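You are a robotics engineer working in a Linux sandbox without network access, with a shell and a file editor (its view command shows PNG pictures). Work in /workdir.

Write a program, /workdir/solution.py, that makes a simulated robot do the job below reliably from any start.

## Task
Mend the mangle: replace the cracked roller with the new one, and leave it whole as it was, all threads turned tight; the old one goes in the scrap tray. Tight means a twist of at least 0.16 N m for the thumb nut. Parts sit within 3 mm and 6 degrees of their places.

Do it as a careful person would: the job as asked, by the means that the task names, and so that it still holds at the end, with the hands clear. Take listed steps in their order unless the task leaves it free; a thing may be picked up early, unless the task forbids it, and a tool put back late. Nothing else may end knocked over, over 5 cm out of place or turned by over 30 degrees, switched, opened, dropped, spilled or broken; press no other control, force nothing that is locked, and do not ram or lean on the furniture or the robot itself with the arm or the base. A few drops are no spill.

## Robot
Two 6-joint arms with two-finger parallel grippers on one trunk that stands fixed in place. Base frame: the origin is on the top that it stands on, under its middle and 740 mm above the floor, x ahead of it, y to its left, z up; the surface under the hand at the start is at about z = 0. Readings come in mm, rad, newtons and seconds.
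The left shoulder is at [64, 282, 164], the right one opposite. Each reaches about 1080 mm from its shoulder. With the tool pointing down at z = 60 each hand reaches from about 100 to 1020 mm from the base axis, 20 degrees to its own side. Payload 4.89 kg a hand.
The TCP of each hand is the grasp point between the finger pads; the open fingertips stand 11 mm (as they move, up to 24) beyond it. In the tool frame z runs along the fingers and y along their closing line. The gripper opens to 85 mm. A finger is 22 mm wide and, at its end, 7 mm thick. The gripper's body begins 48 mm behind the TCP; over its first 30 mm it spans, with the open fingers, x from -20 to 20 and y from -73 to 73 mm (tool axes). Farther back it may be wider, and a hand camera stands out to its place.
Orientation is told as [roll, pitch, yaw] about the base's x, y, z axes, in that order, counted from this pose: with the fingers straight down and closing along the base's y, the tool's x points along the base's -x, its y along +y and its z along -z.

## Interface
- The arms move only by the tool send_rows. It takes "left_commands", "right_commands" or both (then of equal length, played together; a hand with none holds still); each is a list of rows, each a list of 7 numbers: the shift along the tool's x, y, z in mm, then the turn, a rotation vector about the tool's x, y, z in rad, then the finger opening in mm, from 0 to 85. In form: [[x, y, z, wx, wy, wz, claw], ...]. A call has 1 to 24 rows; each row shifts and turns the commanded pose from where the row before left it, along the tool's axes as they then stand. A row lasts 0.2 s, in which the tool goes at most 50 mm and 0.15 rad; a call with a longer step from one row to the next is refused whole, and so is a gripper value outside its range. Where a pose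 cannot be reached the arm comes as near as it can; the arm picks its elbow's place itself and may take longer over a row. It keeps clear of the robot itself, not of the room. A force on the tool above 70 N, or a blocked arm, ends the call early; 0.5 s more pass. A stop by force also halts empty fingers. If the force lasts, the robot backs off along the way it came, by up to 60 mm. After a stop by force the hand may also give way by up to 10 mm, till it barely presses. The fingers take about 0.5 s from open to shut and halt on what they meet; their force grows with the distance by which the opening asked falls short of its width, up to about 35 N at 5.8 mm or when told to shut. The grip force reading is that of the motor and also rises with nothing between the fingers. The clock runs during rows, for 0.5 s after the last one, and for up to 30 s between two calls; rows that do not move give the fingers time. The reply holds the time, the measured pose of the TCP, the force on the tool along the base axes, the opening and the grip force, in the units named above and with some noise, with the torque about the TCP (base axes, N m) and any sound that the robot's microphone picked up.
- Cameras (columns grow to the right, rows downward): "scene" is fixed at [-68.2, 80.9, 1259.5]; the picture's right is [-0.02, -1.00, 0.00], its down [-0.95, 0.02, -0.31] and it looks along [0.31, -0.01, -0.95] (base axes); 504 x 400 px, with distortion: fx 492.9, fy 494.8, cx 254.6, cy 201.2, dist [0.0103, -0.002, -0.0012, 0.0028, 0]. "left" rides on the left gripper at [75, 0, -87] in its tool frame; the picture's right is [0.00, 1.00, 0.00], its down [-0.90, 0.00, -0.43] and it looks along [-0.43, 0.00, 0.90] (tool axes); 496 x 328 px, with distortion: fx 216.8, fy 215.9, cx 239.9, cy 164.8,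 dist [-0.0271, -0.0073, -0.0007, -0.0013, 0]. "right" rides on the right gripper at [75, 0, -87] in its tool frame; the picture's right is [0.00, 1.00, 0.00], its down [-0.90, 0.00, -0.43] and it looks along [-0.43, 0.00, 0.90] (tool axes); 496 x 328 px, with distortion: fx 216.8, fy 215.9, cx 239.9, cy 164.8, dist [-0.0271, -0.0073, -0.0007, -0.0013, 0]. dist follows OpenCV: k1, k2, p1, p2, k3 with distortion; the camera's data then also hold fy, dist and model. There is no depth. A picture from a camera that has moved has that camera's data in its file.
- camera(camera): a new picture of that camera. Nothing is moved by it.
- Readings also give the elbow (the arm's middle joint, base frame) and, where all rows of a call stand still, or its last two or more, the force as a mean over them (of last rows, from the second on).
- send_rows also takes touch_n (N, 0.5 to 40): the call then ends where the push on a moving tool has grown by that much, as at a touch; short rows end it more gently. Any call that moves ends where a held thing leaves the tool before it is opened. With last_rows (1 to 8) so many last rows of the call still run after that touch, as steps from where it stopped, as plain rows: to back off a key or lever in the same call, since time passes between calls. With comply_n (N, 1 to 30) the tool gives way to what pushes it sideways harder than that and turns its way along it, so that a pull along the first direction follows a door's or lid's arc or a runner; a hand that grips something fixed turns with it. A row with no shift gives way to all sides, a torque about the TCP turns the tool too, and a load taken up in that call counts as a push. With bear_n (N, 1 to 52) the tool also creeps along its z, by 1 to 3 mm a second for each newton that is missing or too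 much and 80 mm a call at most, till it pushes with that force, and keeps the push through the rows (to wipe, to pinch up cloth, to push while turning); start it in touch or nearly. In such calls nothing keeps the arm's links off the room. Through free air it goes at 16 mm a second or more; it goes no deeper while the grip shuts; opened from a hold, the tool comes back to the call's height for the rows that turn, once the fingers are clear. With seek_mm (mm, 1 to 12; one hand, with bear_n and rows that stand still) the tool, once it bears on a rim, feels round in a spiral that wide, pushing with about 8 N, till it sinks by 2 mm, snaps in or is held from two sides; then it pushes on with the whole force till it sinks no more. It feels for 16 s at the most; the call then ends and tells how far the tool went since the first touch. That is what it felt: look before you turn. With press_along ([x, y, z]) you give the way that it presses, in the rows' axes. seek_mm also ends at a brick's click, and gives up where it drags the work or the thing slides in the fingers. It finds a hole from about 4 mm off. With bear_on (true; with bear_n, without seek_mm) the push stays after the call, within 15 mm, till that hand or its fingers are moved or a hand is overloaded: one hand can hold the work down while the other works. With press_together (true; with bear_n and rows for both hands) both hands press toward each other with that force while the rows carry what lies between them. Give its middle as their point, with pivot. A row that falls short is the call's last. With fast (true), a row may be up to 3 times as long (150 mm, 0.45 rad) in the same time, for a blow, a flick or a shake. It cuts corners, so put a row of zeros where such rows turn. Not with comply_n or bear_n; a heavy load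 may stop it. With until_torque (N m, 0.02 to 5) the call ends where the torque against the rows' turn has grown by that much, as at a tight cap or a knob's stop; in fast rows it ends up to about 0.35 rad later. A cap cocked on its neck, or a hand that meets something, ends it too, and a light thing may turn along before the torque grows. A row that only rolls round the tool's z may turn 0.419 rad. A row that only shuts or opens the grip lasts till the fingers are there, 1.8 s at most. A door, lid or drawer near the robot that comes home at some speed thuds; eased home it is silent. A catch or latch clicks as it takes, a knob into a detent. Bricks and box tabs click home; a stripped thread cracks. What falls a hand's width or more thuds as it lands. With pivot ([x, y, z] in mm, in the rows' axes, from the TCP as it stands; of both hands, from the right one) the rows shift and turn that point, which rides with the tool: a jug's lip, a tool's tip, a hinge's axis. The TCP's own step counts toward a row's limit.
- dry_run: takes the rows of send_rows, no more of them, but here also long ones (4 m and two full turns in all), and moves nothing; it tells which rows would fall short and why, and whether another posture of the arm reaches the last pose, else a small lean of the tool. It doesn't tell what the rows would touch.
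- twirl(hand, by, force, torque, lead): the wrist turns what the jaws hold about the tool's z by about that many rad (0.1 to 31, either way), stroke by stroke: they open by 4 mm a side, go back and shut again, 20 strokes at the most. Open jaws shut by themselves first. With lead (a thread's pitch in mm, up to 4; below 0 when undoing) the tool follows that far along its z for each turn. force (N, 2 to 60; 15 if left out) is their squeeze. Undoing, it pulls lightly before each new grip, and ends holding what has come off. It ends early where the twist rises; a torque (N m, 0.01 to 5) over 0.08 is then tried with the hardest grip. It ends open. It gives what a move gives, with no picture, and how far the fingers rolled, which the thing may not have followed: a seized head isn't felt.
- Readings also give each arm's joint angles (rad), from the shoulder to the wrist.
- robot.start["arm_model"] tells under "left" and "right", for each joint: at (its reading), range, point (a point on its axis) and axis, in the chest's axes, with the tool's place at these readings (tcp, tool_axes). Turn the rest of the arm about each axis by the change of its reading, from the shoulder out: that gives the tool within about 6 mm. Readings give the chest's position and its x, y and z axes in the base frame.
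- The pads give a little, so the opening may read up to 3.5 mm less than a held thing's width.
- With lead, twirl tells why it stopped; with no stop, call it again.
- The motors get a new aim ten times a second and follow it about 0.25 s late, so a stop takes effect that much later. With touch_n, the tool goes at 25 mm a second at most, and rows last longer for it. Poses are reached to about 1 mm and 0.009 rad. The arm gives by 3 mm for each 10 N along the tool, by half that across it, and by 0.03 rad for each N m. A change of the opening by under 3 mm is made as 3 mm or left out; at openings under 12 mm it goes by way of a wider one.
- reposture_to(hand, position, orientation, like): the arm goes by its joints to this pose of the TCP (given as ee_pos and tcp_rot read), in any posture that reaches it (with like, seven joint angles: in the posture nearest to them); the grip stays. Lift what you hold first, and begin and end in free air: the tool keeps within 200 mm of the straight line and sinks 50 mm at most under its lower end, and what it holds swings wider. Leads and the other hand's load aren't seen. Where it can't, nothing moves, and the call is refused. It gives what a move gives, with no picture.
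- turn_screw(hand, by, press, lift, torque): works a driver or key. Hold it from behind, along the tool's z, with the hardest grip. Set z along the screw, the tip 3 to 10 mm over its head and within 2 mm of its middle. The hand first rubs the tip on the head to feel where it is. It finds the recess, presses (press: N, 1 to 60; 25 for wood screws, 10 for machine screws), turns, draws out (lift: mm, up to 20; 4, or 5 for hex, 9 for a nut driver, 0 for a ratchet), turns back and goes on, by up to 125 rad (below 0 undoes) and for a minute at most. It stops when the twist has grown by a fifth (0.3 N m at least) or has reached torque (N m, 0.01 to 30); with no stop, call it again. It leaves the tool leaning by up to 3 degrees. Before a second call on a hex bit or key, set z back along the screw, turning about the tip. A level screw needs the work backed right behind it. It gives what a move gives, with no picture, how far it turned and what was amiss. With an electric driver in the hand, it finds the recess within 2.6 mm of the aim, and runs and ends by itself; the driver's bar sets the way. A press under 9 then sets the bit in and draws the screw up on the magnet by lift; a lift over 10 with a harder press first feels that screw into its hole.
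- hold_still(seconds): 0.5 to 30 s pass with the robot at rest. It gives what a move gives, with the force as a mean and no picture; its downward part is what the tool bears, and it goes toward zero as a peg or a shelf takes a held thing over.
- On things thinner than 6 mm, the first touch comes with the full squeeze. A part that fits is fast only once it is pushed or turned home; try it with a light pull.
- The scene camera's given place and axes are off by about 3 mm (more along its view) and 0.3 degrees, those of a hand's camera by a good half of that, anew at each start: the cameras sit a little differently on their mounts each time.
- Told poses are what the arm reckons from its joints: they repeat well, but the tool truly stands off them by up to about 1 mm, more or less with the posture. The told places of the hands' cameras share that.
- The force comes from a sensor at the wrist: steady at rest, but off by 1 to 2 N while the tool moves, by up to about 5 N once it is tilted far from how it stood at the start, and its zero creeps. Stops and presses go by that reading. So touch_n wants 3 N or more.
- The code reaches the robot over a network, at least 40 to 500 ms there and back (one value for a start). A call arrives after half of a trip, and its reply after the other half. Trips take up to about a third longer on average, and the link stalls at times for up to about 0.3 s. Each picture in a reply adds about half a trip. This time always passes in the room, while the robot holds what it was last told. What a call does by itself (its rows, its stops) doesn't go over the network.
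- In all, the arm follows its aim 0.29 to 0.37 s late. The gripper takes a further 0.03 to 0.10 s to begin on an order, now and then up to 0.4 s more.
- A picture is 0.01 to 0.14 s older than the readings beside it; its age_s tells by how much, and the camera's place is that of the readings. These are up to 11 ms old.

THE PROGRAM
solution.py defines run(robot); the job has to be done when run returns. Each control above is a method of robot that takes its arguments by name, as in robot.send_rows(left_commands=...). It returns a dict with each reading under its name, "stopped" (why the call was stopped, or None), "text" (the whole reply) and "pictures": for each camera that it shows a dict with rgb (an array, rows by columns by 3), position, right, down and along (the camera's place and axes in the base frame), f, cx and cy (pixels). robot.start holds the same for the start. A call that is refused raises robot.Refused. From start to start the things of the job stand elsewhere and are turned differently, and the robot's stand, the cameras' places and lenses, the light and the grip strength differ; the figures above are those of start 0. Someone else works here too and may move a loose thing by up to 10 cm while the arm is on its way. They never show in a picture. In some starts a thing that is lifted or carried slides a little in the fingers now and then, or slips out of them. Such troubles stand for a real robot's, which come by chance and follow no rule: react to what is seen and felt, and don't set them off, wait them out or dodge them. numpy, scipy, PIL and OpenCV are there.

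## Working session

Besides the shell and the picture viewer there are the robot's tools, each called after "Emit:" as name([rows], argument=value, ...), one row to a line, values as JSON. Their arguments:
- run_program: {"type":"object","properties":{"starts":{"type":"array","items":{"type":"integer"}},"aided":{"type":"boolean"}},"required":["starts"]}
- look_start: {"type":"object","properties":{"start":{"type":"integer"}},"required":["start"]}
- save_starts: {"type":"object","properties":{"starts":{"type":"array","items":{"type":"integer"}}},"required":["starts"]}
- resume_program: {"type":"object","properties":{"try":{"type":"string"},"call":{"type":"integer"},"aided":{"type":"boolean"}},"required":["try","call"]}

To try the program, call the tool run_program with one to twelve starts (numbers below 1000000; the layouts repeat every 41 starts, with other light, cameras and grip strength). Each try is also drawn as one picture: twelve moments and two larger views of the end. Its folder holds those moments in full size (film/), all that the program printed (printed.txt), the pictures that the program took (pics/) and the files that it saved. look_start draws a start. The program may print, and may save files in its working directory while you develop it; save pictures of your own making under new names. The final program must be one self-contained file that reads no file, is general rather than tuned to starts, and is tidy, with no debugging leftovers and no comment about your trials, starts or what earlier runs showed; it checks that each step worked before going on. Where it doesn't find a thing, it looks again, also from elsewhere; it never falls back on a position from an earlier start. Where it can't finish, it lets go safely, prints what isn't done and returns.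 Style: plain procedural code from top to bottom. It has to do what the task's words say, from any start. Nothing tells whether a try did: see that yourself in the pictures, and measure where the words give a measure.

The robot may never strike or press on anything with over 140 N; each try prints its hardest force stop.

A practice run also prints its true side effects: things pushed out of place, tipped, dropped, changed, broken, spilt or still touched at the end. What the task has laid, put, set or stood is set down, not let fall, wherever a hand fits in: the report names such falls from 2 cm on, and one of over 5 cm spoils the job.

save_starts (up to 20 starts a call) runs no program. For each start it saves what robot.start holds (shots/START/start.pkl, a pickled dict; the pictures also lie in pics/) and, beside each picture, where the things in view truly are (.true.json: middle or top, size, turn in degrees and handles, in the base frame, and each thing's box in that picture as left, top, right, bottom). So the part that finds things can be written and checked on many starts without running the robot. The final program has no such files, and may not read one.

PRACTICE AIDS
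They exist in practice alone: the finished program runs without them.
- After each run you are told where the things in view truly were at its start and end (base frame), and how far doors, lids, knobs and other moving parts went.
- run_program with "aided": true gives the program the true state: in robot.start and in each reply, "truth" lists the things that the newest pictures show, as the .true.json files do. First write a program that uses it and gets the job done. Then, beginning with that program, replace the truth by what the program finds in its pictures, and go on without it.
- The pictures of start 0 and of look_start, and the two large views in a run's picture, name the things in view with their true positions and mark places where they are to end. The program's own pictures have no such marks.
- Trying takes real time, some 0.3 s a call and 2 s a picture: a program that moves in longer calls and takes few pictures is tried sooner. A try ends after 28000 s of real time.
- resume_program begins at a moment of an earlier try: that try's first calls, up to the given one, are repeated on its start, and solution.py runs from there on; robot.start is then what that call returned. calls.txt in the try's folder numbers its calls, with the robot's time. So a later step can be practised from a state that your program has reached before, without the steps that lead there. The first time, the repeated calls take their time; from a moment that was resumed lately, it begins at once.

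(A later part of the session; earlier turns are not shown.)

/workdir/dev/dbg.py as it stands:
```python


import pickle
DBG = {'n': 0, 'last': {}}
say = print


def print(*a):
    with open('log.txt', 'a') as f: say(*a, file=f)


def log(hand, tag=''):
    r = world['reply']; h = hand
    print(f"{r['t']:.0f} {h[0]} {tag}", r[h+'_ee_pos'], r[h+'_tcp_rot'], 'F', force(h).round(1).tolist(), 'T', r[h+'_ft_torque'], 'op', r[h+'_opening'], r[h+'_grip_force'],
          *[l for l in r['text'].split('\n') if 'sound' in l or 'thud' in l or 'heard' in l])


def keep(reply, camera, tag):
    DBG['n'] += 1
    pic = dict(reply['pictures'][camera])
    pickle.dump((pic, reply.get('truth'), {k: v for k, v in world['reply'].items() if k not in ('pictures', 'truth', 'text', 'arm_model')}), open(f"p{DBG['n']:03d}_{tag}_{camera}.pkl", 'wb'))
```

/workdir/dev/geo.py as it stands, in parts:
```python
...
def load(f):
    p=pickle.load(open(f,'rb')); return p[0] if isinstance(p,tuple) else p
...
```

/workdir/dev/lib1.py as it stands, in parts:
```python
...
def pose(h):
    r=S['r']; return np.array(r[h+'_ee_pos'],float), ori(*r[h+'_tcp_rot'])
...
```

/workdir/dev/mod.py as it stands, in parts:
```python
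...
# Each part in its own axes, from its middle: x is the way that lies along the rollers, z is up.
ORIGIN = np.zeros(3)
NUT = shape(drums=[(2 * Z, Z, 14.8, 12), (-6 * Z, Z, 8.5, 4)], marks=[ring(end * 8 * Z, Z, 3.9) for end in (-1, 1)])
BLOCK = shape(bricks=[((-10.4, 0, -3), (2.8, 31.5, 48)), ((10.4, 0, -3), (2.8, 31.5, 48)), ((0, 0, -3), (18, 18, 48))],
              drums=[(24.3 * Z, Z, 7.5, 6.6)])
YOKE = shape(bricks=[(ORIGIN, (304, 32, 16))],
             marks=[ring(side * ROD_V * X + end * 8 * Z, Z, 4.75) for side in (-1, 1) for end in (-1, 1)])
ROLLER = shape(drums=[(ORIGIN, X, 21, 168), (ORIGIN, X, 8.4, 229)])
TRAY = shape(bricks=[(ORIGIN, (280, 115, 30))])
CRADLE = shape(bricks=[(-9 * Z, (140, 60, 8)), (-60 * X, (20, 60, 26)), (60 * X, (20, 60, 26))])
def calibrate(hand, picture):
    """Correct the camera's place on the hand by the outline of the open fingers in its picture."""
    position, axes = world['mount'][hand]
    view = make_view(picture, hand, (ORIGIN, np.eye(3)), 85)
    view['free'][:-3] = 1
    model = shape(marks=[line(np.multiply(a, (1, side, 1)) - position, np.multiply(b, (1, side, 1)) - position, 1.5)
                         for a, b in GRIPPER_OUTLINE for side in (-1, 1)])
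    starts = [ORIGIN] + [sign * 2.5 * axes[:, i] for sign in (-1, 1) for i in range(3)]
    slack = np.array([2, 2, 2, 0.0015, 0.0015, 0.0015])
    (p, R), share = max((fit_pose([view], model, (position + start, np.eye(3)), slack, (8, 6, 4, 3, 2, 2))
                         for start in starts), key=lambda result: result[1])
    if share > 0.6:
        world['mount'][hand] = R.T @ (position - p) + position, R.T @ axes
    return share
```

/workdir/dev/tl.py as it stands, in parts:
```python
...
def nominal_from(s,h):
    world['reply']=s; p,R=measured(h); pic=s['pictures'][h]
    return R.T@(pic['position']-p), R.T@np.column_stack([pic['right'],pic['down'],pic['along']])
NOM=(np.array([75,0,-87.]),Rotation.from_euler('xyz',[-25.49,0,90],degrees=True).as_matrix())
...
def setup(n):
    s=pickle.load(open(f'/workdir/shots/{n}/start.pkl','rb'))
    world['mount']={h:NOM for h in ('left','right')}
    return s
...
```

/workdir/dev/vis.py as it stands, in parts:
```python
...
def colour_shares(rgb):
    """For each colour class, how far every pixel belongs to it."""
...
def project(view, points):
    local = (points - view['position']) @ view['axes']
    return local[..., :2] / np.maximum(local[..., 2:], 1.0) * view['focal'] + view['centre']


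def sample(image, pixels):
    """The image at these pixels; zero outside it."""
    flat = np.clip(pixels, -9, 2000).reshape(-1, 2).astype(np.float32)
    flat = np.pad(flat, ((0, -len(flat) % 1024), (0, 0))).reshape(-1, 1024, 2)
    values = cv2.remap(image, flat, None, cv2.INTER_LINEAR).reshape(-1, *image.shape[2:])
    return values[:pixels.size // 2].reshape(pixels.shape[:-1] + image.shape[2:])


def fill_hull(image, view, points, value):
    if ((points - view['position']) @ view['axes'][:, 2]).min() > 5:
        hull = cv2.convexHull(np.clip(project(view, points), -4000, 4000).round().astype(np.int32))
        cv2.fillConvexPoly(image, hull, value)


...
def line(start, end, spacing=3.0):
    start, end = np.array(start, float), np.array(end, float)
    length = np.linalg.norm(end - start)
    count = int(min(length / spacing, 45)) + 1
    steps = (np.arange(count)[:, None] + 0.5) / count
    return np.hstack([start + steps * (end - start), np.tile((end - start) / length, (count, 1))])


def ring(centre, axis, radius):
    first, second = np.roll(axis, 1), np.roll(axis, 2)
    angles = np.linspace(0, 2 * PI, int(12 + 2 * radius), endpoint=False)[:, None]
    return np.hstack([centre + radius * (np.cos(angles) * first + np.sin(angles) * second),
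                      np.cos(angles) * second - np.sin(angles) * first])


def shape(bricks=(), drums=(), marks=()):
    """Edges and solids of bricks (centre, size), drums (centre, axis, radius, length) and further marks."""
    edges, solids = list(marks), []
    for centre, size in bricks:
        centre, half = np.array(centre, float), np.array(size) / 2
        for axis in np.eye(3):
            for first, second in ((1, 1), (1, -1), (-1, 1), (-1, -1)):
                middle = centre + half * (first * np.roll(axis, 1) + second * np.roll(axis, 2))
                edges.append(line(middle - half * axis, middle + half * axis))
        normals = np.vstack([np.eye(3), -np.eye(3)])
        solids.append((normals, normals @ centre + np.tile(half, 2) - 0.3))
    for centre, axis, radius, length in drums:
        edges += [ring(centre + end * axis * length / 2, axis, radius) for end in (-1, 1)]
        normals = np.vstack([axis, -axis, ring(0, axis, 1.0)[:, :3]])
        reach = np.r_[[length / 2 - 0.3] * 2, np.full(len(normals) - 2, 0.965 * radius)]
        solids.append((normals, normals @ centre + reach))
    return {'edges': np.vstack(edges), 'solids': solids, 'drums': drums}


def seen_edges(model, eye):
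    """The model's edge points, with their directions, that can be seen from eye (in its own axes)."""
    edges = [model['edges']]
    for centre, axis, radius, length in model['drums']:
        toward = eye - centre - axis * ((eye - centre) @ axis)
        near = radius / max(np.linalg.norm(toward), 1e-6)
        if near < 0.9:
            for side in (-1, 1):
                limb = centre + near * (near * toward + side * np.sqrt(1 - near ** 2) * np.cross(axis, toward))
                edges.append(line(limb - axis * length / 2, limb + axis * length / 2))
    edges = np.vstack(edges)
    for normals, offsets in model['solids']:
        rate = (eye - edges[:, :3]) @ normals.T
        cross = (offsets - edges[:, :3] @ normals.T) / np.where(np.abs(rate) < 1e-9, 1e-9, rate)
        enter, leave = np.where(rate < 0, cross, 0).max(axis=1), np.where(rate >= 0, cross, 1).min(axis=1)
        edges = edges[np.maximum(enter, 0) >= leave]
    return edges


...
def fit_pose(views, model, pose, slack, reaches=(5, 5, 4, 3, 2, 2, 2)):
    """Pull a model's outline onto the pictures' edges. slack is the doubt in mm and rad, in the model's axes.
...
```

```bash
cd /workdir/dev; mkdir -p old; cp core.py vis.py mod.py find.py dbg.py skel.py old/
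cat > core.py <<'E'
"""Mends the mangle: takes off the nuts, the yoke and the blocks, swaps the roller and builds it up again."""
import itertools

import cv2
import numpy as np
from scipy.spatial.distance import cdist
from scipy.spatial.transform import Rotation

PI = np.pi
ORIGIN = np.zeros(3)
X, Y, Z = np.eye(3)
HANDS = ('right', 'left')

# The mangle's frame: u across it, v along its rollers, z up from the table. Heights are those of the parts' middles.
ROD_V, BLOCK_V = 137.0, 100.0
ROLLER_Z, BLOCK_Z, YOKE_Z, NUT_Z, LOOSE_NUT_Z = 130.0, 166.0, 201.0, 217.0, 225.0
PLATE_TOP, TRAY_FLOOR, CRADLE_LIFT = 12.0, 4.0, 15.0
THREAD_PITCH = 1.25
TIGHT_TWIST, FINAL_TWIST = 0.16, 0.42

STANDBY = {'left': np.array([380.0, 293.0, 640.0]), 'right': np.array([380.0, -293.0, 640.0])}
ROLL_LIMIT = 2.97

world = {}


class Stuck(Exception):
    """A step of the job could not be finished."""


class Dropped(Exception):
    """The thing in the hand has slipped out."""


# ---------------------------------------------------------------- geometry

def spin(vector):
    return Rotation.from_rotvec(vector).as_matrix()


def wrap(angle):
    return (angle + PI) % (2 * PI) - PI


def heading(yaw):
    return np.array([np.cos(yaw), np.sin(yaw), 0.0])


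def bearing(vector):
    return np.arctan2(vector[1], vector[0])


def apart(a, b):
    """Distance between two points as seen from above."""
    return np.linalg.norm(a[:2] - b[:2])


def tool_axes(yaw, pitch=0.0, roll=0.0):
    """Tool axes for fingers down and the camera looking along yaw."""
    return Rotation.from_euler('xyz', [roll, pitch, yaw]).as_matrix() @ np.diag([-1.0, 1.0, -1.0])


def on_mangle(u, v, z):
    return world['origin'] + spin(Z * world['yaw']) @ np.array([u, v, z], float)


def box(centre, R, size):
    return np.asarray(centre, float), R, np.asarray(size, float) / 2


def corners(solid):
    centre, R, half = solid
    return centre + (half * np.array(list(np.ndindex(2, 2, 2))) * 2 - half) @ R.T


def stack(boxes):
    return [np.array(column) for column in zip(*boxes)]


def placed(spheres, p, R):
    """Spheres (x, y, z, radius) taken from their own axes to a pose."""
    return np.c_[p + spheres[:, :3] @ R.T, spheres[:, 3]]


def gap(spheres, stacked):
    """Least distance between any of the spheres and any of the stacked boxes."""
    centres, axes, halves = stacked
    over = np.abs((spheres[:, :3] - centres[:, None]) @ axes) - halves[:, None]
    return (np.linalg.norm(np.maximum(over, 0), axis=2) + np.minimum(over.max(axis=2), 0) - spheres[:, 3]).min()


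def spacing(first, second):
    """Least distance between two sets of spheres."""
    return (cdist(first[:, :3], second[:, :3]) - first[:, 3:] - second[:, 3]).min()


def lowest(spheres):
    return (spheres[:, 2] - spheres[:, 3]).min()


# ---------------------------------------------------------------- the robot's shape

def other(hand):
    return HANDS[1 - HANDS.index(hand)]


def tip_reach(opening):
    """How far the fingertips stand beyond the TCP."""
    return np.sqrt(57.15 ** 2 - (opening / 2 - 4.9) ** 2) - 32.8


def arm_posture(hand, p, R):
    """Swing, wrist roll and link spheres (ten a link, from the shoulder out) for a pose; None if out of reach."""
    side = 1.0 if hand == 'right' else -1.0
    shoulder = world['shoulder'][hand]
    wrist = p - 242 * R[:, 2]
    if apart(wrist, shoulder) < 170:
        return None
    swing = bearing(wrist - shoulder) - side * np.arcsin(134 / apart(wrist, shoulder))
    out, inward = heading(swing), side * heading(swing + PI / 2)
    last = side * np.cross(R[:, 2], inward)
    last /= np.linalg.norm(last)
    fore = wrist - 100 * last - 127 * inward
    far, high = (fore - shoulder) @ out, fore[2] - shoulder[2]
    span = np.hypot(far, high)
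    if not 170 < span < 808:
        return None
    lift = np.arctan2(high, far) + np.arccos((425 ** 2 + span ** 2 - 392 ** 2) / (850 * span))
    elbow = shoulder + 425 * (np.cos(lift) * out + np.sin(lift) * Z)
    roll = np.arctan2(np.cross(R[:, 0], last) @ R[:, 2], -R[:, 0] @ last)
    starts = [shoulder, shoulder + 138 * inward, elbow, elbow, fore - 15 * inward, wrist - 100 * last, wrist]
    ends = [shoulder + 150 * inward, elbow + 138 * inward, elbow + 150 * inward, fore, fore + 127 * inward, wrist,
            p - 115 * R[:, 2]]
    centres = np.linspace(starts, ends, 10, axis=1).reshape(-1, 3)
    return swing, roll, np.c_[centres, np.repeat([66, 50, 64, 48, 46, 46, 43], 10)]


def hand_spheres(p, R, opening):
    half, tip = opening / 2, tip_reach(opening)
    finger = [(half + 3.5, tip - 4, 4, 7), (half + 5, tip - 13, 6, 5), (half + 7, tip - 25, 8, 3),
              (half + 13, tip - 42, 13, 6), (half / 2 + 34, tip - 60, 16, 4), (48, -75, 20, 0)]
    fingers = [(sx * x, sy * y, z, r) for y, z, r, x in finger for sx in (-1, 1) for sy in (-1, 1)]
    return placed(np.array(fingers + [(0, 0, -84, 38), (45, 0, -118, 22), (82, 0, -102, 28)]), p, R)


def clearance(hand, p, R, jaw, stacked, carried=None):
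    """The least room round the arm, the hand and the spheres that it carries; far below zero if out of reach."""
    posture = arm_posture(hand, p, R)
    if posture is None or abs(posture[1]) > ROLL_LIMIT:
        return -100.0
    arm, tool = posture[2], hand_spheres(p, R, jaw)
    if lowest(tool) < 0.5:
        return -50.0
    if carried is not None:
        tool = np.vstack([tool, placed(carried, p, R)])
    body = np.vstack([arm[:20], world['feet']])
    return min(gap(tool, stacked), gap(arm, stacked) - 6, lowest(arm) - 10,
               spacing(np.vstack([arm[40:], tool]), body) - 10,
               spacing(np.vstack([arm, tool]), world['resting'][other(hand)]) - 15)


# ---------------------------------------------------------------- moving

def reading(hand, name):
    return world['reply'][hand + '_' + name]


def measured(hand):
    roll, pitch, yaw = reading(hand, 'tcp_rot')
    return np.array(reading(hand, 'ee_pos'), float), tool_axes(yaw, pitch, roll)


def force(hand):
    return np.array(world['reply'].get(hand + '_mean force', reading(hand, 'wrist_force')), float)


def wrist_roll(hand):
    """The last joint, counted as a turn about the tool's z."""
    return reading(hand, 'joint angles')[6] * (1 if hand == 'right' else -1)


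def still_rows(jaw, count=2):
    return [[0, 0, 0, 0, 0, 0, jaw]] * count


def roll_rows(angle, jaw, advance=0.0):
    count = int(abs(angle) / 0.415) + 1
    return [[0, 0, advance / count, 0, 0, angle / count, jaw]] * count


def send(hand, rows, **options):
    """Play rows and keep track of the commanded pose. Returns whether they ran to their end."""
    for first in range(0, len(rows), 24):
        part = [[float(value) for value in row] for row in rows[first:first + 24]]
        world['reply'] = world['robot'].send_rows(**{hand + '_commands': part}, **options)
        world['jaw'][hand] = part[-1][6]
        p, R = world['aim'][hand]
        for row in part:
            p, R = p + R @ row[:3], R @ spin(row[3:6])
        at, axes = measured(hand)
        astray = np.linalg.norm(at - p) > 12 or Rotation.from_matrix(axes.T @ R).magnitude() > 0.15
        ended = bool(world['reply']['stopped']) or astray
        world['aim'][hand] = (at, axes) if ended or 'bear_n' in options else (p, R)
        if world['load'] and reading(hand, 'opening') < 8:
            raise Dropped
        if ended:
            return False
    return True


def set_jaw(hand, jaw):
    send(hand, still_rows(jaw))


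def path(hand, start, goal, step):
    """Poses along a straight line, turning the way that the last joint's range allows."""
    (p0, R0), (p1, R1) = start, goal
    first, last = arm_posture(hand, p0, R0), arm_posture(hand, p1, R1)
    turn = wrap(bearing(R1[:, 1]) - bearing(R0[:, 1]))
    if first and last:
        allowed = (last[0] - first[0]) - (last[1] - first[1])
        turn += 2 * PI * np.round((allowed - turn) / (2 * PI))
    lean = Rotation.from_matrix((spin(Z * turn) @ R0).T @ R1).as_rotvec()
    count = int(max(np.linalg.norm(p1 - p0) / step, (abs(turn) + np.linalg.norm(lean)) / 0.148)) + 1
    return [(p0 + t * (p1 - p0), spin(Z * turn * t) @ R0 @ spin(lean * t)) for t in np.linspace(0, 1, count + 1)]


def move(hand, p, R=None, jaw=None, step=45.0, pause=0, **options):
    start = world['aim'][hand]
    jaw = world['jaw'][hand] if jaw is None else jaw
    poses = path(hand, start, (p, start[1] if R is None else R), step)
    rows = [[*(Ra.T @ (pb - pa)), *Rotation.from_matrix(Ra.T @ Rb).as_rotvec(), jaw]
            for (pa, Ra), (pb, Rb) in zip(poses, poses[1:])]
    return send(hand, rows + still_rows(jaw, pause), **options)


def move_exactly(hand, p, R=None, jaw=None, step=25.0):
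    """In free air: go to the pose, and take out what the measured pose is still off."""
    R = world['aim'][hand][1] if R is None else R
    for _ in range(3):
        if not move(hand, p, R, jaw, step, pause=2):
            return False
        at, axes = world['aim'][hand] = measured(hand)
        if np.linalg.norm(at - p) < 0.45 and Rotation.from_matrix(axes.T @ R).magnitude() < 0.005:
            break
    return np.linalg.norm(at - p) < 3
E
python3 - <<'E'
import re
s=open('vis.py').read()
old=s[s.index('def shape('):s.index('def seen_edges')]
new='''def shape(bricks=(), drums=(), marks=()):
    """A model made of bricks (centre, size), drums (centre, axis, radius, length) and further edges."""
    edges, solids = list(marks), []
    for centre, size in bricks:
        centre, half = np.array(centre, float), np.array(size) / 2
        for axis in np.eye(3):
            for first, second in ((1, 1), (1, -1), (-1, 1), (-1, -1)):
                middle = centre + half * (first * np.roll(axis, 1) + second * np.roll(axis, 2))
                edges.append(line(middle - half * axis, middle + half * axis))
        normals = np.vstack([np.eye(3), -np.eye(3)])
        solids.append((normals, normals @ centre + np.tile(half, 2) - 0.3))
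    for centre, axis, radius, length in drums:
        edges += [ring(centre + end * axis * length / 2, axis, radius) for end in (-1, 1)]
        normals = np.vstack([axis, -axis, ring(0, axis, 1.0)[:, :3]])
        reach = np.r_[[length / 2 - 0.3] * 2, np.full(len(normals) - 2, 0.965 * radius)]
        solids.append((normals, normals @ centre + reach))
    boxes = list(bricks) + [(centre, np.where(axis, length, 2 * radius)) for centre, axis, radius, length in drums]
    return {'edges': np.vstack(edges), 'solids': solids, 'drums': drums, 'boxes': boxes}


'''
s=s.replace(old,new); open('vis.py','w').write(s)
s=open('mod.py').read()
s=s.replace("ORIGIN = np.zeros(3)\n","")
s=s.replace("TRAY = shape(bricks=[(ORIGIN, (280, 115, 30))])","""TRAY = shape(bricks=[(side * 138 * X, (4, 115, 30)) for side in (-1, 1)]
             + [(side * 55.5 * Y, (280, 4, 30)) for side in (-1, 1)])""")
s=s.replace("""        world['mount'][hand] = R.T @ (position - p) + position, R.T @ axes
    return share
""","""        world['mount'][hand] = R.T @ (position - p) + position, R.T @ axes
""")
open('mod.py','w').write(s)
E
cat > find.py <<'E'


# ---------------------------------------------------------------- searching pictures

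UPRIGHT, ON_END, ON_SIDE, UPSIDE_DOWN = np.eye(3), spin(Y * PI / 2), spin(X * PI / 2), spin(X * PI)

# size: the box that holds it, coloured: the part of that box that shows its colours; rests: the ways it may lie;
# turns: how many headings are tried; share: how much of its outline must be seen to believe it;
# grip: the TCP's height over its middle; free: the lift that takes it clear of its seat.
KINDS = {
    'nut': dict(model=NUT, size=(29, 29, 16), colours=('brass', 'orange', 'glare'), turns=12, share=0.42,
                rests=(UPRIGHT, UPSIDE_DOWN, ON_SIDE), grip=18.5, free=22),
    'block': dict(model=BLOCK, size=(24, 32, 54), colours=('orange', 'brass', 'black'), turns=24, share=0.36,
                  rests=(UPRIGHT, ON_END, ON_SIDE), grip=24.5, free=35),
    'yoke': dict(model=YOKE, size=(304, 32, 16), colours=('wood', 'brass', 'glare'), turns=45, share=0.5,
                 rests=(UPRIGHT, ON_SIDE), grip=17.5, free=46),
    'old roller': dict(model=ROLLER, size=(229, 42, 42), coloured=(168, 42, 42), colours=('orange', 'brass'),
                       turns=21, share=0.35, rests=(UPRIGHT,), grip=8, free=55),
    'new roller': dict(model=ROLLER, size=(226, 42, 42), colours=('cream', 'glare'),
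                       turns=21, share=0.4, rests=(UPRIGHT,), grip=8, free=55),
    'tray': dict(model=TRAY, size=(280, 115, 30), colours=('red',), turns=15, rests=(UPRIGHT,)),
    'cradle': dict(model=CRADLE, size=(140, 60, 26), colours=('wood', 'glare'), turns=15, rests=(UPRIGHT,)),
    'plate': dict(size=(282, 110, 12), colours=('green',), turns=15, rests=(UPRIGHT,)),
}


def shares(view, *colours):
    if 'shares' not in view:
        view['shares'] = colour_shares(view['rgb'])
    return view['free'] * sum(view['shares'][colour] for colour in colours)


def cast(view, pixels, height):
    """Where the rays through these pixels come down to a height."""
    rays = np.c_[(pixels - view['centre']) / view['focal'], np.ones(len(pixels))] @ view['axes'].T
    return (view['position'] + rays * (height - view['position'][2]) / np.minimum(rays[:, 2:], -1e-3))[:, :2]


def table_bounds(views):
    """The lowest and the highest x and y at which the views show the table's top."""
    masks = [cv2.morphologyEx(np.uint8(shares(view, 'table') > 0.5), cv2.MORPH_OPEN, np.ones((9, 9))) for view in views]
    points = np.vstack([cast(view, np.argwhere(mask)[:, ::-1], 0) for view, mask in zip(views, masks)])
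    if len(points) < 1000:
        raise Stuck('the table is not to be seen')
    return np.percentile(points, [0.03, 99.97], axis=0)


def colour_layers(view, colours, hidden):
    """Where the colours show, and where they could show: over the table and beside the hidden boxes."""
    free = view['free'].copy()
    low, high = world['table']
    ground = cast(view, np.argwhere(free >= 0)[:, ::-1], 0).reshape(*free.shape, 2)
    free[(ground[..., 0] > high[0] - 8) | (ground[..., 1] < low[1]) | (ground[..., 1] > high[1])] = 0
    for solid in hidden:
        fill_hull(free, view, corners(solid), 0)
    return np.dstack([free * shares(view, *colours), free])


def colour_score(view, layers, size, rest, places):
    """How well a box at each of these places (x, y, z, yaw) is filled, and not overrun, by the colour."""
    half = np.array(size) / 2
    inner = half - np.minimum(0.3 * half, 5)
    inside = np.stack(np.meshgrid(*[np.linspace(-h, h, int(np.clip(h / 8 + 2, 2, 8))) for h in inner]), -1)
    inside = inside.reshape(-1, 3) @ rest.T
    a, b, c = np.abs(rest) @ half
    top = np.array([point for t in np.linspace(-0.7, 0.7, 5) for sign in (-1, 1)
                    for point in ((t * a, sign * (b + 5), c), (sign * (a + 5), t * b, c))])
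    points = np.vstack([inside, top, top * (1, 1, -1)])
    cos, sin = np.cos(places[:, 3:]), np.sin(places[:, 3:])
    turned = np.dstack([cos * points[:, 0] - sin * points[:, 1], sin * points[:, 0] + cos * points[:, 1],
                        np.broadcast_to(points[:, 2], (len(places), len(points)))])
    values = sample(layers, project(view, places[:, None, :3] + turned))
    filled, seen = values[:, :len(inside)].mean(axis=1).T
    overrun = values[:, len(inside):, 0].reshape(len(places), 2, -1).min(axis=1).mean(axis=1)
    return 2 * filled / (1 + seen) - 0.8 * overrun


def search(view, thing, hidden=(), near=None, radius=150.0, floor=0.0):
    """Rough poses of a thing that rests at the height floor, best first, each with its score."""
    layers = colour_layers(view, thing['colours'], hidden)
    pixels = np.argwhere(layers[..., 0] > 0.5)[:, ::-1]
    size, found = thing.get('coloured', thing['size']), []
    for rest in thing['rests']:
        half = np.abs(rest) @ size / 2
        pitch, height, turn = half[:2].min() / 3, floor + half[2], 2 * PI / thing['turns']
        seeds = cast(view, pixels, height)
        if near is not None:
            seeds = seeds[np.linalg.norm(seeds - near[:2], axis=1) < radius]
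        seeds = np.unique((seeds / pitch).round(), axis=0) * pitch
        seeds = seeds[::len(seeds) // 1200 + 1]
        places = np.array([(x, y, height, turn * i) for x, y in seeds for i in range(thing['turns'])])
        scores = colour_score(view, layers, size, rest, places) if len(seeds) else np.zeros(1)
        for _ in range(3):
            if scores.max() < 0.2:
                break
            place = places[scores.argmax()]
            scores[np.linalg.norm(places[:, :2] - place[:2], axis=1) < half[:2].max()] = 0
            for shrink in (1.0, 0.7, 0.4, 0.2):
                steps = np.array(list(np.ndindex(5, 5, 1, 5))) - (2, 2, 0, 2)
                tries = place + steps * shrink * (pitch, pitch, 0, turn / 2)
                merit = colour_score(view, layers, size, rest, tries)
                place = tries[merit > merit.max() - 0.005].mean(axis=0)
            found.append((merit.max(), (place[:3], spin(Z * place[3]) @ rest)))
    return sorted(found, key=lambda entry: -entry[0])


def fit_thing(views, thing, pose, sideways, upward, yaw, reaches=(6, 5, 4, 3, 2, 2)):
    """Fit a resting thing's outline; the doubts are given along the base's axes."""
    share_out = np.abs(pose[1].T)
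    slack = np.r_[share_out @ (sideways, sideways, upward), share_out @ (0, 0, yaw)]
    (p, R), share = fit_pose(views, thing['model'], pose, slack, reaches)
    return (p, spin(Z * Rotation.from_matrix(R @ pose[1].T).as_rotvec()[2]) @ pose[1]), share


def leaflet_boxes(views):
    """Boxes for the leaflet, a tent of card, from the long line in which its front meets the table."""
    points = []
    for view in views:
        card = np.uint8(colour_layers(view, ('cream', 'glare'), ())[..., 0] > 0.5)
        card = cv2.morphologyEx(card, cv2.MORPH_OPEN, np.ones((5, 5)))
        beside = cv2.dilate(np.uint8(shares(view, 'table') > 0.5), np.ones((3, 3)))
        points.append(cast(view, np.argwhere(card & beside)[:, ::-1], 0))
    points = np.vstack(points + [np.zeros((1, 2))])
    best = points[:0]
    for yaw in np.arange(-0.7, 0.7, 0.012):
        depth = points @ heading(yaw)[:2]
        for level in np.unique((depth / 4).round()) * 4:
            inliers = points[np.abs(depth - level) < 4]
            if len(inliers) > len(best):
                best, R, front = inliers, spin(Z * yaw), level
    across = np.sort(best @ R[:2, 1])
    across = max(np.split(across, np.flatnonzero(np.diff(across) > 120) + 1), key=len)
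    if np.ptp(across) < 250:
        return []
    foot, width = R @ (front, (across[0] + across[-1]) / 2, 0), 420 + abs(420 - np.ptp(across))
    return [box(foot + R @ (70, 0, 131), R @ spin(Y * 0.46), (8, width, 296)),
            box(foot + R @ (162, 0, 133), R, (64, width, 266)), box(foot + R @ (115, 0, 40), R, (150, width, 80))]
E
python3 - <<'E'
import json,glob,numpy as np
for n in (0,1,5,39,32):
    T={}
    for f in glob.glob(f'/workdir/shots/{n}/pics/*.true.json'):
        for t in json.load(open(f))['things']:
            T.setdefault((t['name'],tuple(t.get('centre',t.get('top')))),t)
    print(n,[(k,v.get('yaw')) for k,v in T.items() if k[0] in('new roller','roller cradle','scrap tray','scrap','mangle leaflet','yoke bar')])
E
cat summ.py
```

```text
0 [(('new roller', (227.0, 237.0, 21.0)), 23.0), (('yoke bar', (297.0, 50.0, 201.0)), -90.0), (('scrap', (318.0, -295.0, 4.0)), -90.0), (('mangle leaflet', (524.0, 450.0, 133.0)), -86.0)]
1 [(('new roller', (398.0, 16.0, 21.0)), 171.0), (('yoke bar', (348.0, -249.0, 201.0)), -90.0), (('scrap', (369.0, -595.0, 4.0)), -90.0), (('mangle leaflet', (629.0, 49.0, 133.0)), -90.0), (('roller cradle', (358.0, 80.0, 13.0)), 0.0), (('scrap tray', (369.0, -595.0, 15.0)), -90.0)]
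5 [(('new roller', (326.0, 296.0, 21.0)), 96.0), (('yoke bar', (247.0, 150.0, 201.0)), -90.0), (('scrap', (268.0, -195.0, 4.0)), -90.0), (('mangle leaflet', (508.0, 432.0, 133.0)), -93.0)]
39 [(('new roller', (245.0, 138.0, 33.0)), -171.0), (('yoke bar', (297.0, 0.0, 201.0)), -90.0), (('scrap', (318.0, -345.0, 4.0)), -90.0), (('mangle leaflet', (560.0, 255.0, 133.0)), -95.0)]
32 [(('new roller', (341.0, 305.0, 21.0)), -100.0), (('yoke bar', (197.0, 200.0, 201.0)), -90.0), (('mangle leaflet', (481.0, 499.0, 133.0)), -97.0)]
import json,pickle,glob,sys
import numpy as np
for s in range(41):
    th={}
    for c in ['scene','left','right']:
        for t in json.load(open(f'shots/{s}/pics/000_{c}.true.json'))['things']:
            key=(t['name'],tuple(t.get('centre',t.get('top'))))
            th[key]=t
    st=pickle.load(open(f'shots/{s}/start.pkl','rb'))
    out=f"{s}: L{st['left_ee_pos']} R{st['right_ee_pos']} cam{st['pictures']['scene']['position']} {st['pictures']['scene']['rgb'].shape} {st['pictures']['left']['rgb'].shape}\n    "
    for k,t in sorted(th.items()):
        if t['name'] in('bearing block','thumb nut','scrap'): continue
        out+=f"{t['name'][:9]}{[int(x) for x in k[1]]}y{t.get('yaw',t.get('axis'))}"+(f"s{[int(x) for x in t['size']]}" if t['name'] in('yoke bar','new roller') and t['size'] not in([304,32,16],[228,42,42]) else '')+'; '
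    print(out)
```

```bash
cd /workdir/dev
cat > plan.py <<'E'


# ---------------------------------------------------------------- what stands where

def add_thing(kind, name, seat=None):
    """A thing is at 'seat', 'mangle' (lying on it), 'table' or 'tray'; or at None while held or not found."""
    thing = dict(KINDS[kind], kind=kind, name=name, seat=seat, pose=seat, at='seat' if seat else None)
    world['things'].append(thing)
    return thing


def is_long(thing):
    return thing['size'][0] > 100


def half_height(thing, R):
    return np.abs(R[2]) @ thing['size'] / 2


def top(solid):
    centre, R, half = solid
    return centre[2] + np.abs(R[2]) @ half


def solids(thing):
    p, R = thing['pose']
    return [box(p + R @ centre, R, size) for centre, size in thing['model']['boxes']]


def known_boxes(*left_out):
    return world['fixed'] + [solid for thing in world['things'] if thing['at'] and thing['name'] not in left_out
                             for solid in solids(thing)]


def mangle_boxes(crank_sides):
    """The mangle's plate, lower roller and crank, and on either side its foot, post, bracket and rod."""
    pieces = [(0, 0, 6, 110, 282, PLATE_TOP), (0, 0, 88, 44, 186, 44)]
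    for side in crank_sides:
        pieces += [(0, side * 175, 88, 20, 30, 24), (0, side * 195, 48, 36, 70, 36)]
    for side in (-1, 1):
        pieces += [(0, side * BLOCK_V, 28, 90, 18, 56), (0, side * BLOCK_V, 110, 60, 18, 110),
                   (0, side * 128, 105, 24, 44, 26), (0, side * ROD_V, 170, 8, 8, 120)]
    return [box(on_mangle(*piece[:3]), spin(Z * world['yaw']), piece[3:]) for piece in pieces]


def filling(thing):
    """Spheres that fill a thing, in its own axes."""
    spheres = []
    for centre, size in thing['model']['boxes']:
        radius = min(size) / 2
        grid = [np.linspace(-reach, reach, int(np.ceil(reach / 9)) + 1) for reach in np.array(size) / 2 - radius]
        spheres += [(*np.add(centre, point), radius) for point in itertools.product(*grid)]
    return np.array(spheres)


def carried_spheres(load):
    """The held thing in the tool's axes, as it was taken and as it may slide."""
    spheres = placed(filling(load['thing']), load['offset'], load['turn'])
    return np.vstack([spheres, spheres + (0, 0, 10, 0)])


# ---------------------------------------------------------------- travelling

def least_room(hand, poses, jaw, stacked, carried=None):
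    return min(clearance(hand, *pose, jaw, stacked, carried)
               for start, goal in zip(poses, poses[1:]) for pose in path(hand, start, goal, 20))


def route(hand, p, R, jaw):
    """Poses that lead up, across and down again, no higher than needed; None if there is no clear way."""
    start, goal, jaw_now = world['aim'][hand], (p, R), world['jaw'][hand]
    around = stack(known_boxes()), carried_spheres(world['load']) if world['load'] else None
    leaving = max(0, 5 - clearance(hand, *start, jaw_now, *around))
    arriving = max(0, 5 - clearance(hand, *goal, jaw, *around))
    best, best_merit = None, -10.0
    for height, bulge in itertools.product(np.arange(max(min(start[0][2], p[2]), 140), 660, 25), (0, 130)):
        raised, over = [(np.r_[q[:2], max(q[2], height)], Q) for q, Q in (start, goal)]
        halves = path(hand, raised, over, 20)
        middle = halves[len(halves) // 2]
        across = [raised, (middle[0] + bulge * X, middle[1]), over] if bulge else [raised, over]
        merit = min(least_room(hand, across, jaw, *around) - 15, 5) - (height + bulge) / 200
        if merit > best_merit:
            upright = min(least_room(hand, [start, raised], jaw_now, *around) + leaving,
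                          least_room(hand, [over, goal], jaw, *around) + arriving)
            merit -= 3 * max(0, 4 - upright)
            if merit > best_merit:
                best, best_merit = across, merit
        if best_merit > 5 - height / 200:
            break
    return best


def stand_by(hand):
    if np.linalg.norm(world['aim'][hand][0] - STANDBY[hand]) > 20 and not travel(hand, STANDBY[hand], tool_axes(0), 85):
        raise Stuck(f'the {hand} hand cannot get clear')


def travel(hand, p, R, jaw=None):
    """Take a hand to a pose while the other one stands by. Returns whether it arrived."""
    stand_by(other(hand))
    jaw = world['jaw'][hand] if jaw is None else jaw
    poses = route(hand, p, R, jaw)
    return bool(poses and move(hand, *poses[0]) and all(move(hand, *pose, jaw) for pose in poses[1:])
                and move_exactly(hand, p, R, jaw))


# ---------------------------------------------------------------- choosing grasps and places

def parking(thing):
    """Free places on the table (cost, foot, yaw), the near and roomy ones first."""
    new_roller = [(centre, R, half + 45) for rival in world['things'] if rival['kind'] == 'new roller'
                  and rival['at'] == 'table' and rival is not thing for centre, R, half in solids(rival)]
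    stacked = stack(known_boxes(thing['name']) + new_roller + world['blocked'])
    (_, right), (far, left) = world['table']
    reach = max(thing['size'][0] / 2 - 18, 0)
    footprint = np.array([(x, 0, 20, 20) for x in np.linspace(-reach, reach, int(reach / 12) + 1)])
    places = []
    for yaw in world['yaw'] + np.array([0, PI / 2]):
        R = spin(Z * yaw)
        for x, y in itertools.product(np.arange(230, far - 90, 30), np.arange(right + 200, left - 200, 30)):
            foot = np.array([x, y, 0])
            room = gap(placed(footprint, foot, R), stacked)
            if room > 45:
                cost = (apart(foot, thing['pose'][0]) + apart(foot, thing['seat'][0])) / 200 - min(room, 80) / 40
                places += [(cost, foot, yaw), (cost, foot, yaw - PI)]
    places.sort(key=lambda place: place[0])
    return [(0, foot, yaw) for _, foot, yaw in places[:600]]


def places_for(thing, goal):
    """The ways (cost, foot, the tool's yaw) to set a thing down at its 'seat', in the 'tray' or on the 'table'."""
    if goal == 'table':
        return parking(thing)
    p, R = thing['seat'] if goal == 'seat' else world['tray']['pose']
    foot = np.r_[p[:2], p[2] - thing['size'][2] / 2 if goal == 'seat' else TRAY_FLOOR]
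    turns = (0, PI, PI / 2, -PI / 2) if thing['kind'] == 'nut' else (0, PI)
    return [(0 if is_long(thing) or not turn else 2, foot, bearing(R[:, 0]) + turn) for turn in turns]


def choose_place(hand, load, goal, places):
    """The cheapest of the places that the hand can reach with this load: its cost, and the thing's pose there."""
    thing = load['thing']
    stacked, carried = stack(known_boxes(thing['name'])), carried_spheres(load)
    best = None
    for cost, foot, yaw in places:
        tool = tool_axes(yaw, load['pitch'])
        R = tool @ load['level']
        centre = foot + half_height(thing, R) * Z
        p = centre - tool @ load['offset']
        if goal == 'seat':
            room = clearance(hand, p + (thing['free'] + 25) * Z, tool, 32, stacked, carried) + 8
            cost += 3 * (thing['kind'] in ('block', 'yoke') and R[:, 0] @ thing['seat'][1][:, 0] < 0)
        else:
            room = min(clearance(hand, p + back, tool, load['jaw'], stacked) for back in (ORIGIN, 90 * Z - 60 * tool[:, 2]))
        if goal == 'table' and room > 12:
            room = clearance(world['main'], centre + thing['grip'] * Z, tool_axes(yaw), load['jaw'], stacked)
        if room > (12 if goal == 'table' else 3) and (best is None or cost < best[0]):
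            best = cost, (centre, R)
            if cost == 0:
                break
    return best


def grasp_styles(thing, goal):
    """Ways to take a thing (cost, hand, yaw, pitch, roll, shift along it, spare opening), cheapest first."""
    R, kind = thing['pose'][1], thing['kind']
    flat, seated = abs(R[2, 2]) > 0.7, thing['at'] == 'seat'
    plain = seated or goal == 'seat'
    hands = (world['main'],) if seated or (plain and kind != 'new roller') else HANDS
    count = 12 if kind == 'nut' and flat else 4 if kind == 'block' and flat and not plain else 2
    yaws = bearing(R[:, 0] if flat or is_long(thing) else R[:, 2]) + np.arange(count) * 2 * PI / count
    pitches = (0,) if plain else (0, 0.35, -0.35, PI / 4, -PI / 4)
    rolls = (0, 0.2, -0.2, 0.4, -0.4, 0.6, -0.6) if 'roller' in kind and not seated else (0,)
    shifts = (0,) if seated or not is_long(thing) else (0, 15, -15) if plain else (0, 15, -15, 35, -35, 55, -55)
    styles = []
    for hand, yaw, pitch, roll, shift, spare in itertools.product(hands, yaws, pitches, rolls, shifts, (16, 10)):
        turn = abs(wrap(yaw - bearing(R[:, 0] if seated else -world['aim'][hand][1][:, 0])))
        cost = (hand != world['main']) + turn / 3 + 5 * abs(pitch) + 8 * abs(roll) + abs(shift) / 7 + (16 - spare) / 3
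        if R[2, 2] < 0.7:
            cost += 0 if rights_it(thing, yaw, pitch) else 15
        styles.append((cost, hand, yaw, pitch, roll, shift, spare))
    return sorted(styles)


def rights_it(thing, yaw, pitch):
    """Whether a thing taken at this pitch, and set down at the opposite one, comes a quarter turn nearer upright."""
    up = thing['pose'][1][:, 2]
    return abs(pitch) > 0.7 and (spin(-2 * pitch * heading(yaw + PI / 2)) @ up)[2] > up[2] + 0.5


def make_grasp(thing, hand, yaw, pitch, roll, shift, spare):
    """The tool's pose for a style of grasp, and how the thing will then sit in the hand."""
    centre, R = thing['pose']
    floor = centre[2] - half_height(thing, R)
    banked = spin(roll * heading(yaw))
    tool = banked @ tool_axes(yaw, pitch)
    if 'roller' in thing['kind'] or (thing['kind'] == 'nut' and abs(R[2, 2]) > 0.7):
        R = banked @ spin(Z * yaw) @ (UPRIGHT if R[2, 2] > 0 else UPSIDE_DOWN)
    width = np.abs(tool[:, 1] @ R) @ thing['size']
    depth = thing['grip'] if R[2, 2] > 0.7 and not pitch else min(thing['grip'], 16.5)
    p = centre + shift * heading(yaw) - depth * tool[:, 2]
    p[2] += max(0, floor + 2.5 - min(lowest(hand_spheres(p, tool, jaw)[:8]) for jaw in (width, width + spare)))
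    return dict(thing=thing, hand=hand, p=p, R=tool, width=width, jaw=width + spare, floor=floor,
                offset=(centre - p) @ tool, turn=tool.T @ R, level=tool.T @ R,
                pitch=-pitch if rights_it(thing, yaw, pitch) else pitch)


def way_out(grasp, stacked):
    """Shifts that take a grasped thing into the open: straight up, or first to one side. None if neither is clear."""
    thing = grasp['thing']
    if thing['at'] == 'seat':
        return [(thing['free'] + 2) * Z]
    carried = placed(filling(thing), grasp['offset'], grasp['turn'])
    best, best_room = None, -1.0
    for aside in [ORIGIN] + [far * heading(yaw) for far in (40, 90) for yaw in np.arange(8) * PI / 4]:
        shifts = [13 * Z, 13 * Z + aside, 45 * Z + aside]
        poses = [(grasp['p'] + shift, grasp['R']) for shift in shifts + [240 * Z + aside]]
        room = min(least_room(grasp['hand'], poses, grasp['width'], stacked, carried), 8) - np.linalg.norm(aside) / 30
        if room > best_room:
            best, best_room = shifts if aside.any() else shifts[2:], room
        if best_room > 6:
            break
    return best


def plan(thing, goal, failed):
    """The best grasp that takes a thing to a goal, or None. Styles that have failed are put last."""
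    R = thing['pose'][1]
    if goal == 'seat' and R[2, 2] < 0.7:
        return None
    floor = thing['pose'][0][2] - half_height(thing, R)
    stacked = stack([solid for solid in known_boxes(thing['name']) if top(solid) > floor + 3])
    places = places_for(thing, goal)
    backs = (45, 110) if thing['at'] == 'seat' else (0, 20, 45, 110)
    best, best_merit = None, -np.inf
    for cost, hand, *style in grasp_styles(thing, goal):
        if 14 - cost <= best_merit:
            break
        grasp = make_grasp(thing, hand, *style)
        p, tool = grasp['p'], grasp['R']
        cost += 4 * sum(hand == tried['hand'] and np.linalg.norm(p - tried['p']) < 6
                        and np.abs(tool - tried['R']).max() < 0.15 for tried in failed)
        room = 14
        for back in backs:
            if room > max(2, best_merit + cost):
                room = min(room, clearance(hand, p - back * tool[:, 2], tool, grasp['jaw'], stacked))
        if room > max(2, best_merit + cost):
            grasp['way'] = way_out(grasp, stacked)
            place = grasp['way'] and choose_place(hand, grasp, goal, places)
            if place and room - cost - place[0] > best_merit:
                best, best_merit = dict(grasp, goal=goal), room - cost - place[0]
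    return best
E
python3 - <<'E'
import os; os.environ['SRC']='core vis mod find'
exec(open('/workdir/dev/tl.py').read())
D=[]
for n in range(41):
    s=setup(n)
    for h in HANDS:
        p,R=nominal_from(s,h); D.append(np.r_[p-NOM[0],Rotation.from_matrix(NOM[1].T@R).as_rotvec()*1000])
D=np.array(D); print(D.mean(0),D.std(0),np.abs(D).max(0))
print(s['arm_model']['left']['point'][0], s['chest position'], s['chest axes'])
E
```

```text
[ 0.1   0.04  0.21  0.1  -0.06 -0.02] [0.59 0.69 0.73 1.   1.   1.08] [1.3  1.35 1.3  3.06 2.62 3.33]
[60.0, 420.0, 0.0] [0.0, -0.1, 164.0] [[1.0, -0.0002, 0.0], [0.0002, 1.0, 0.0], [0.0, 0.0, 1.0]]
```

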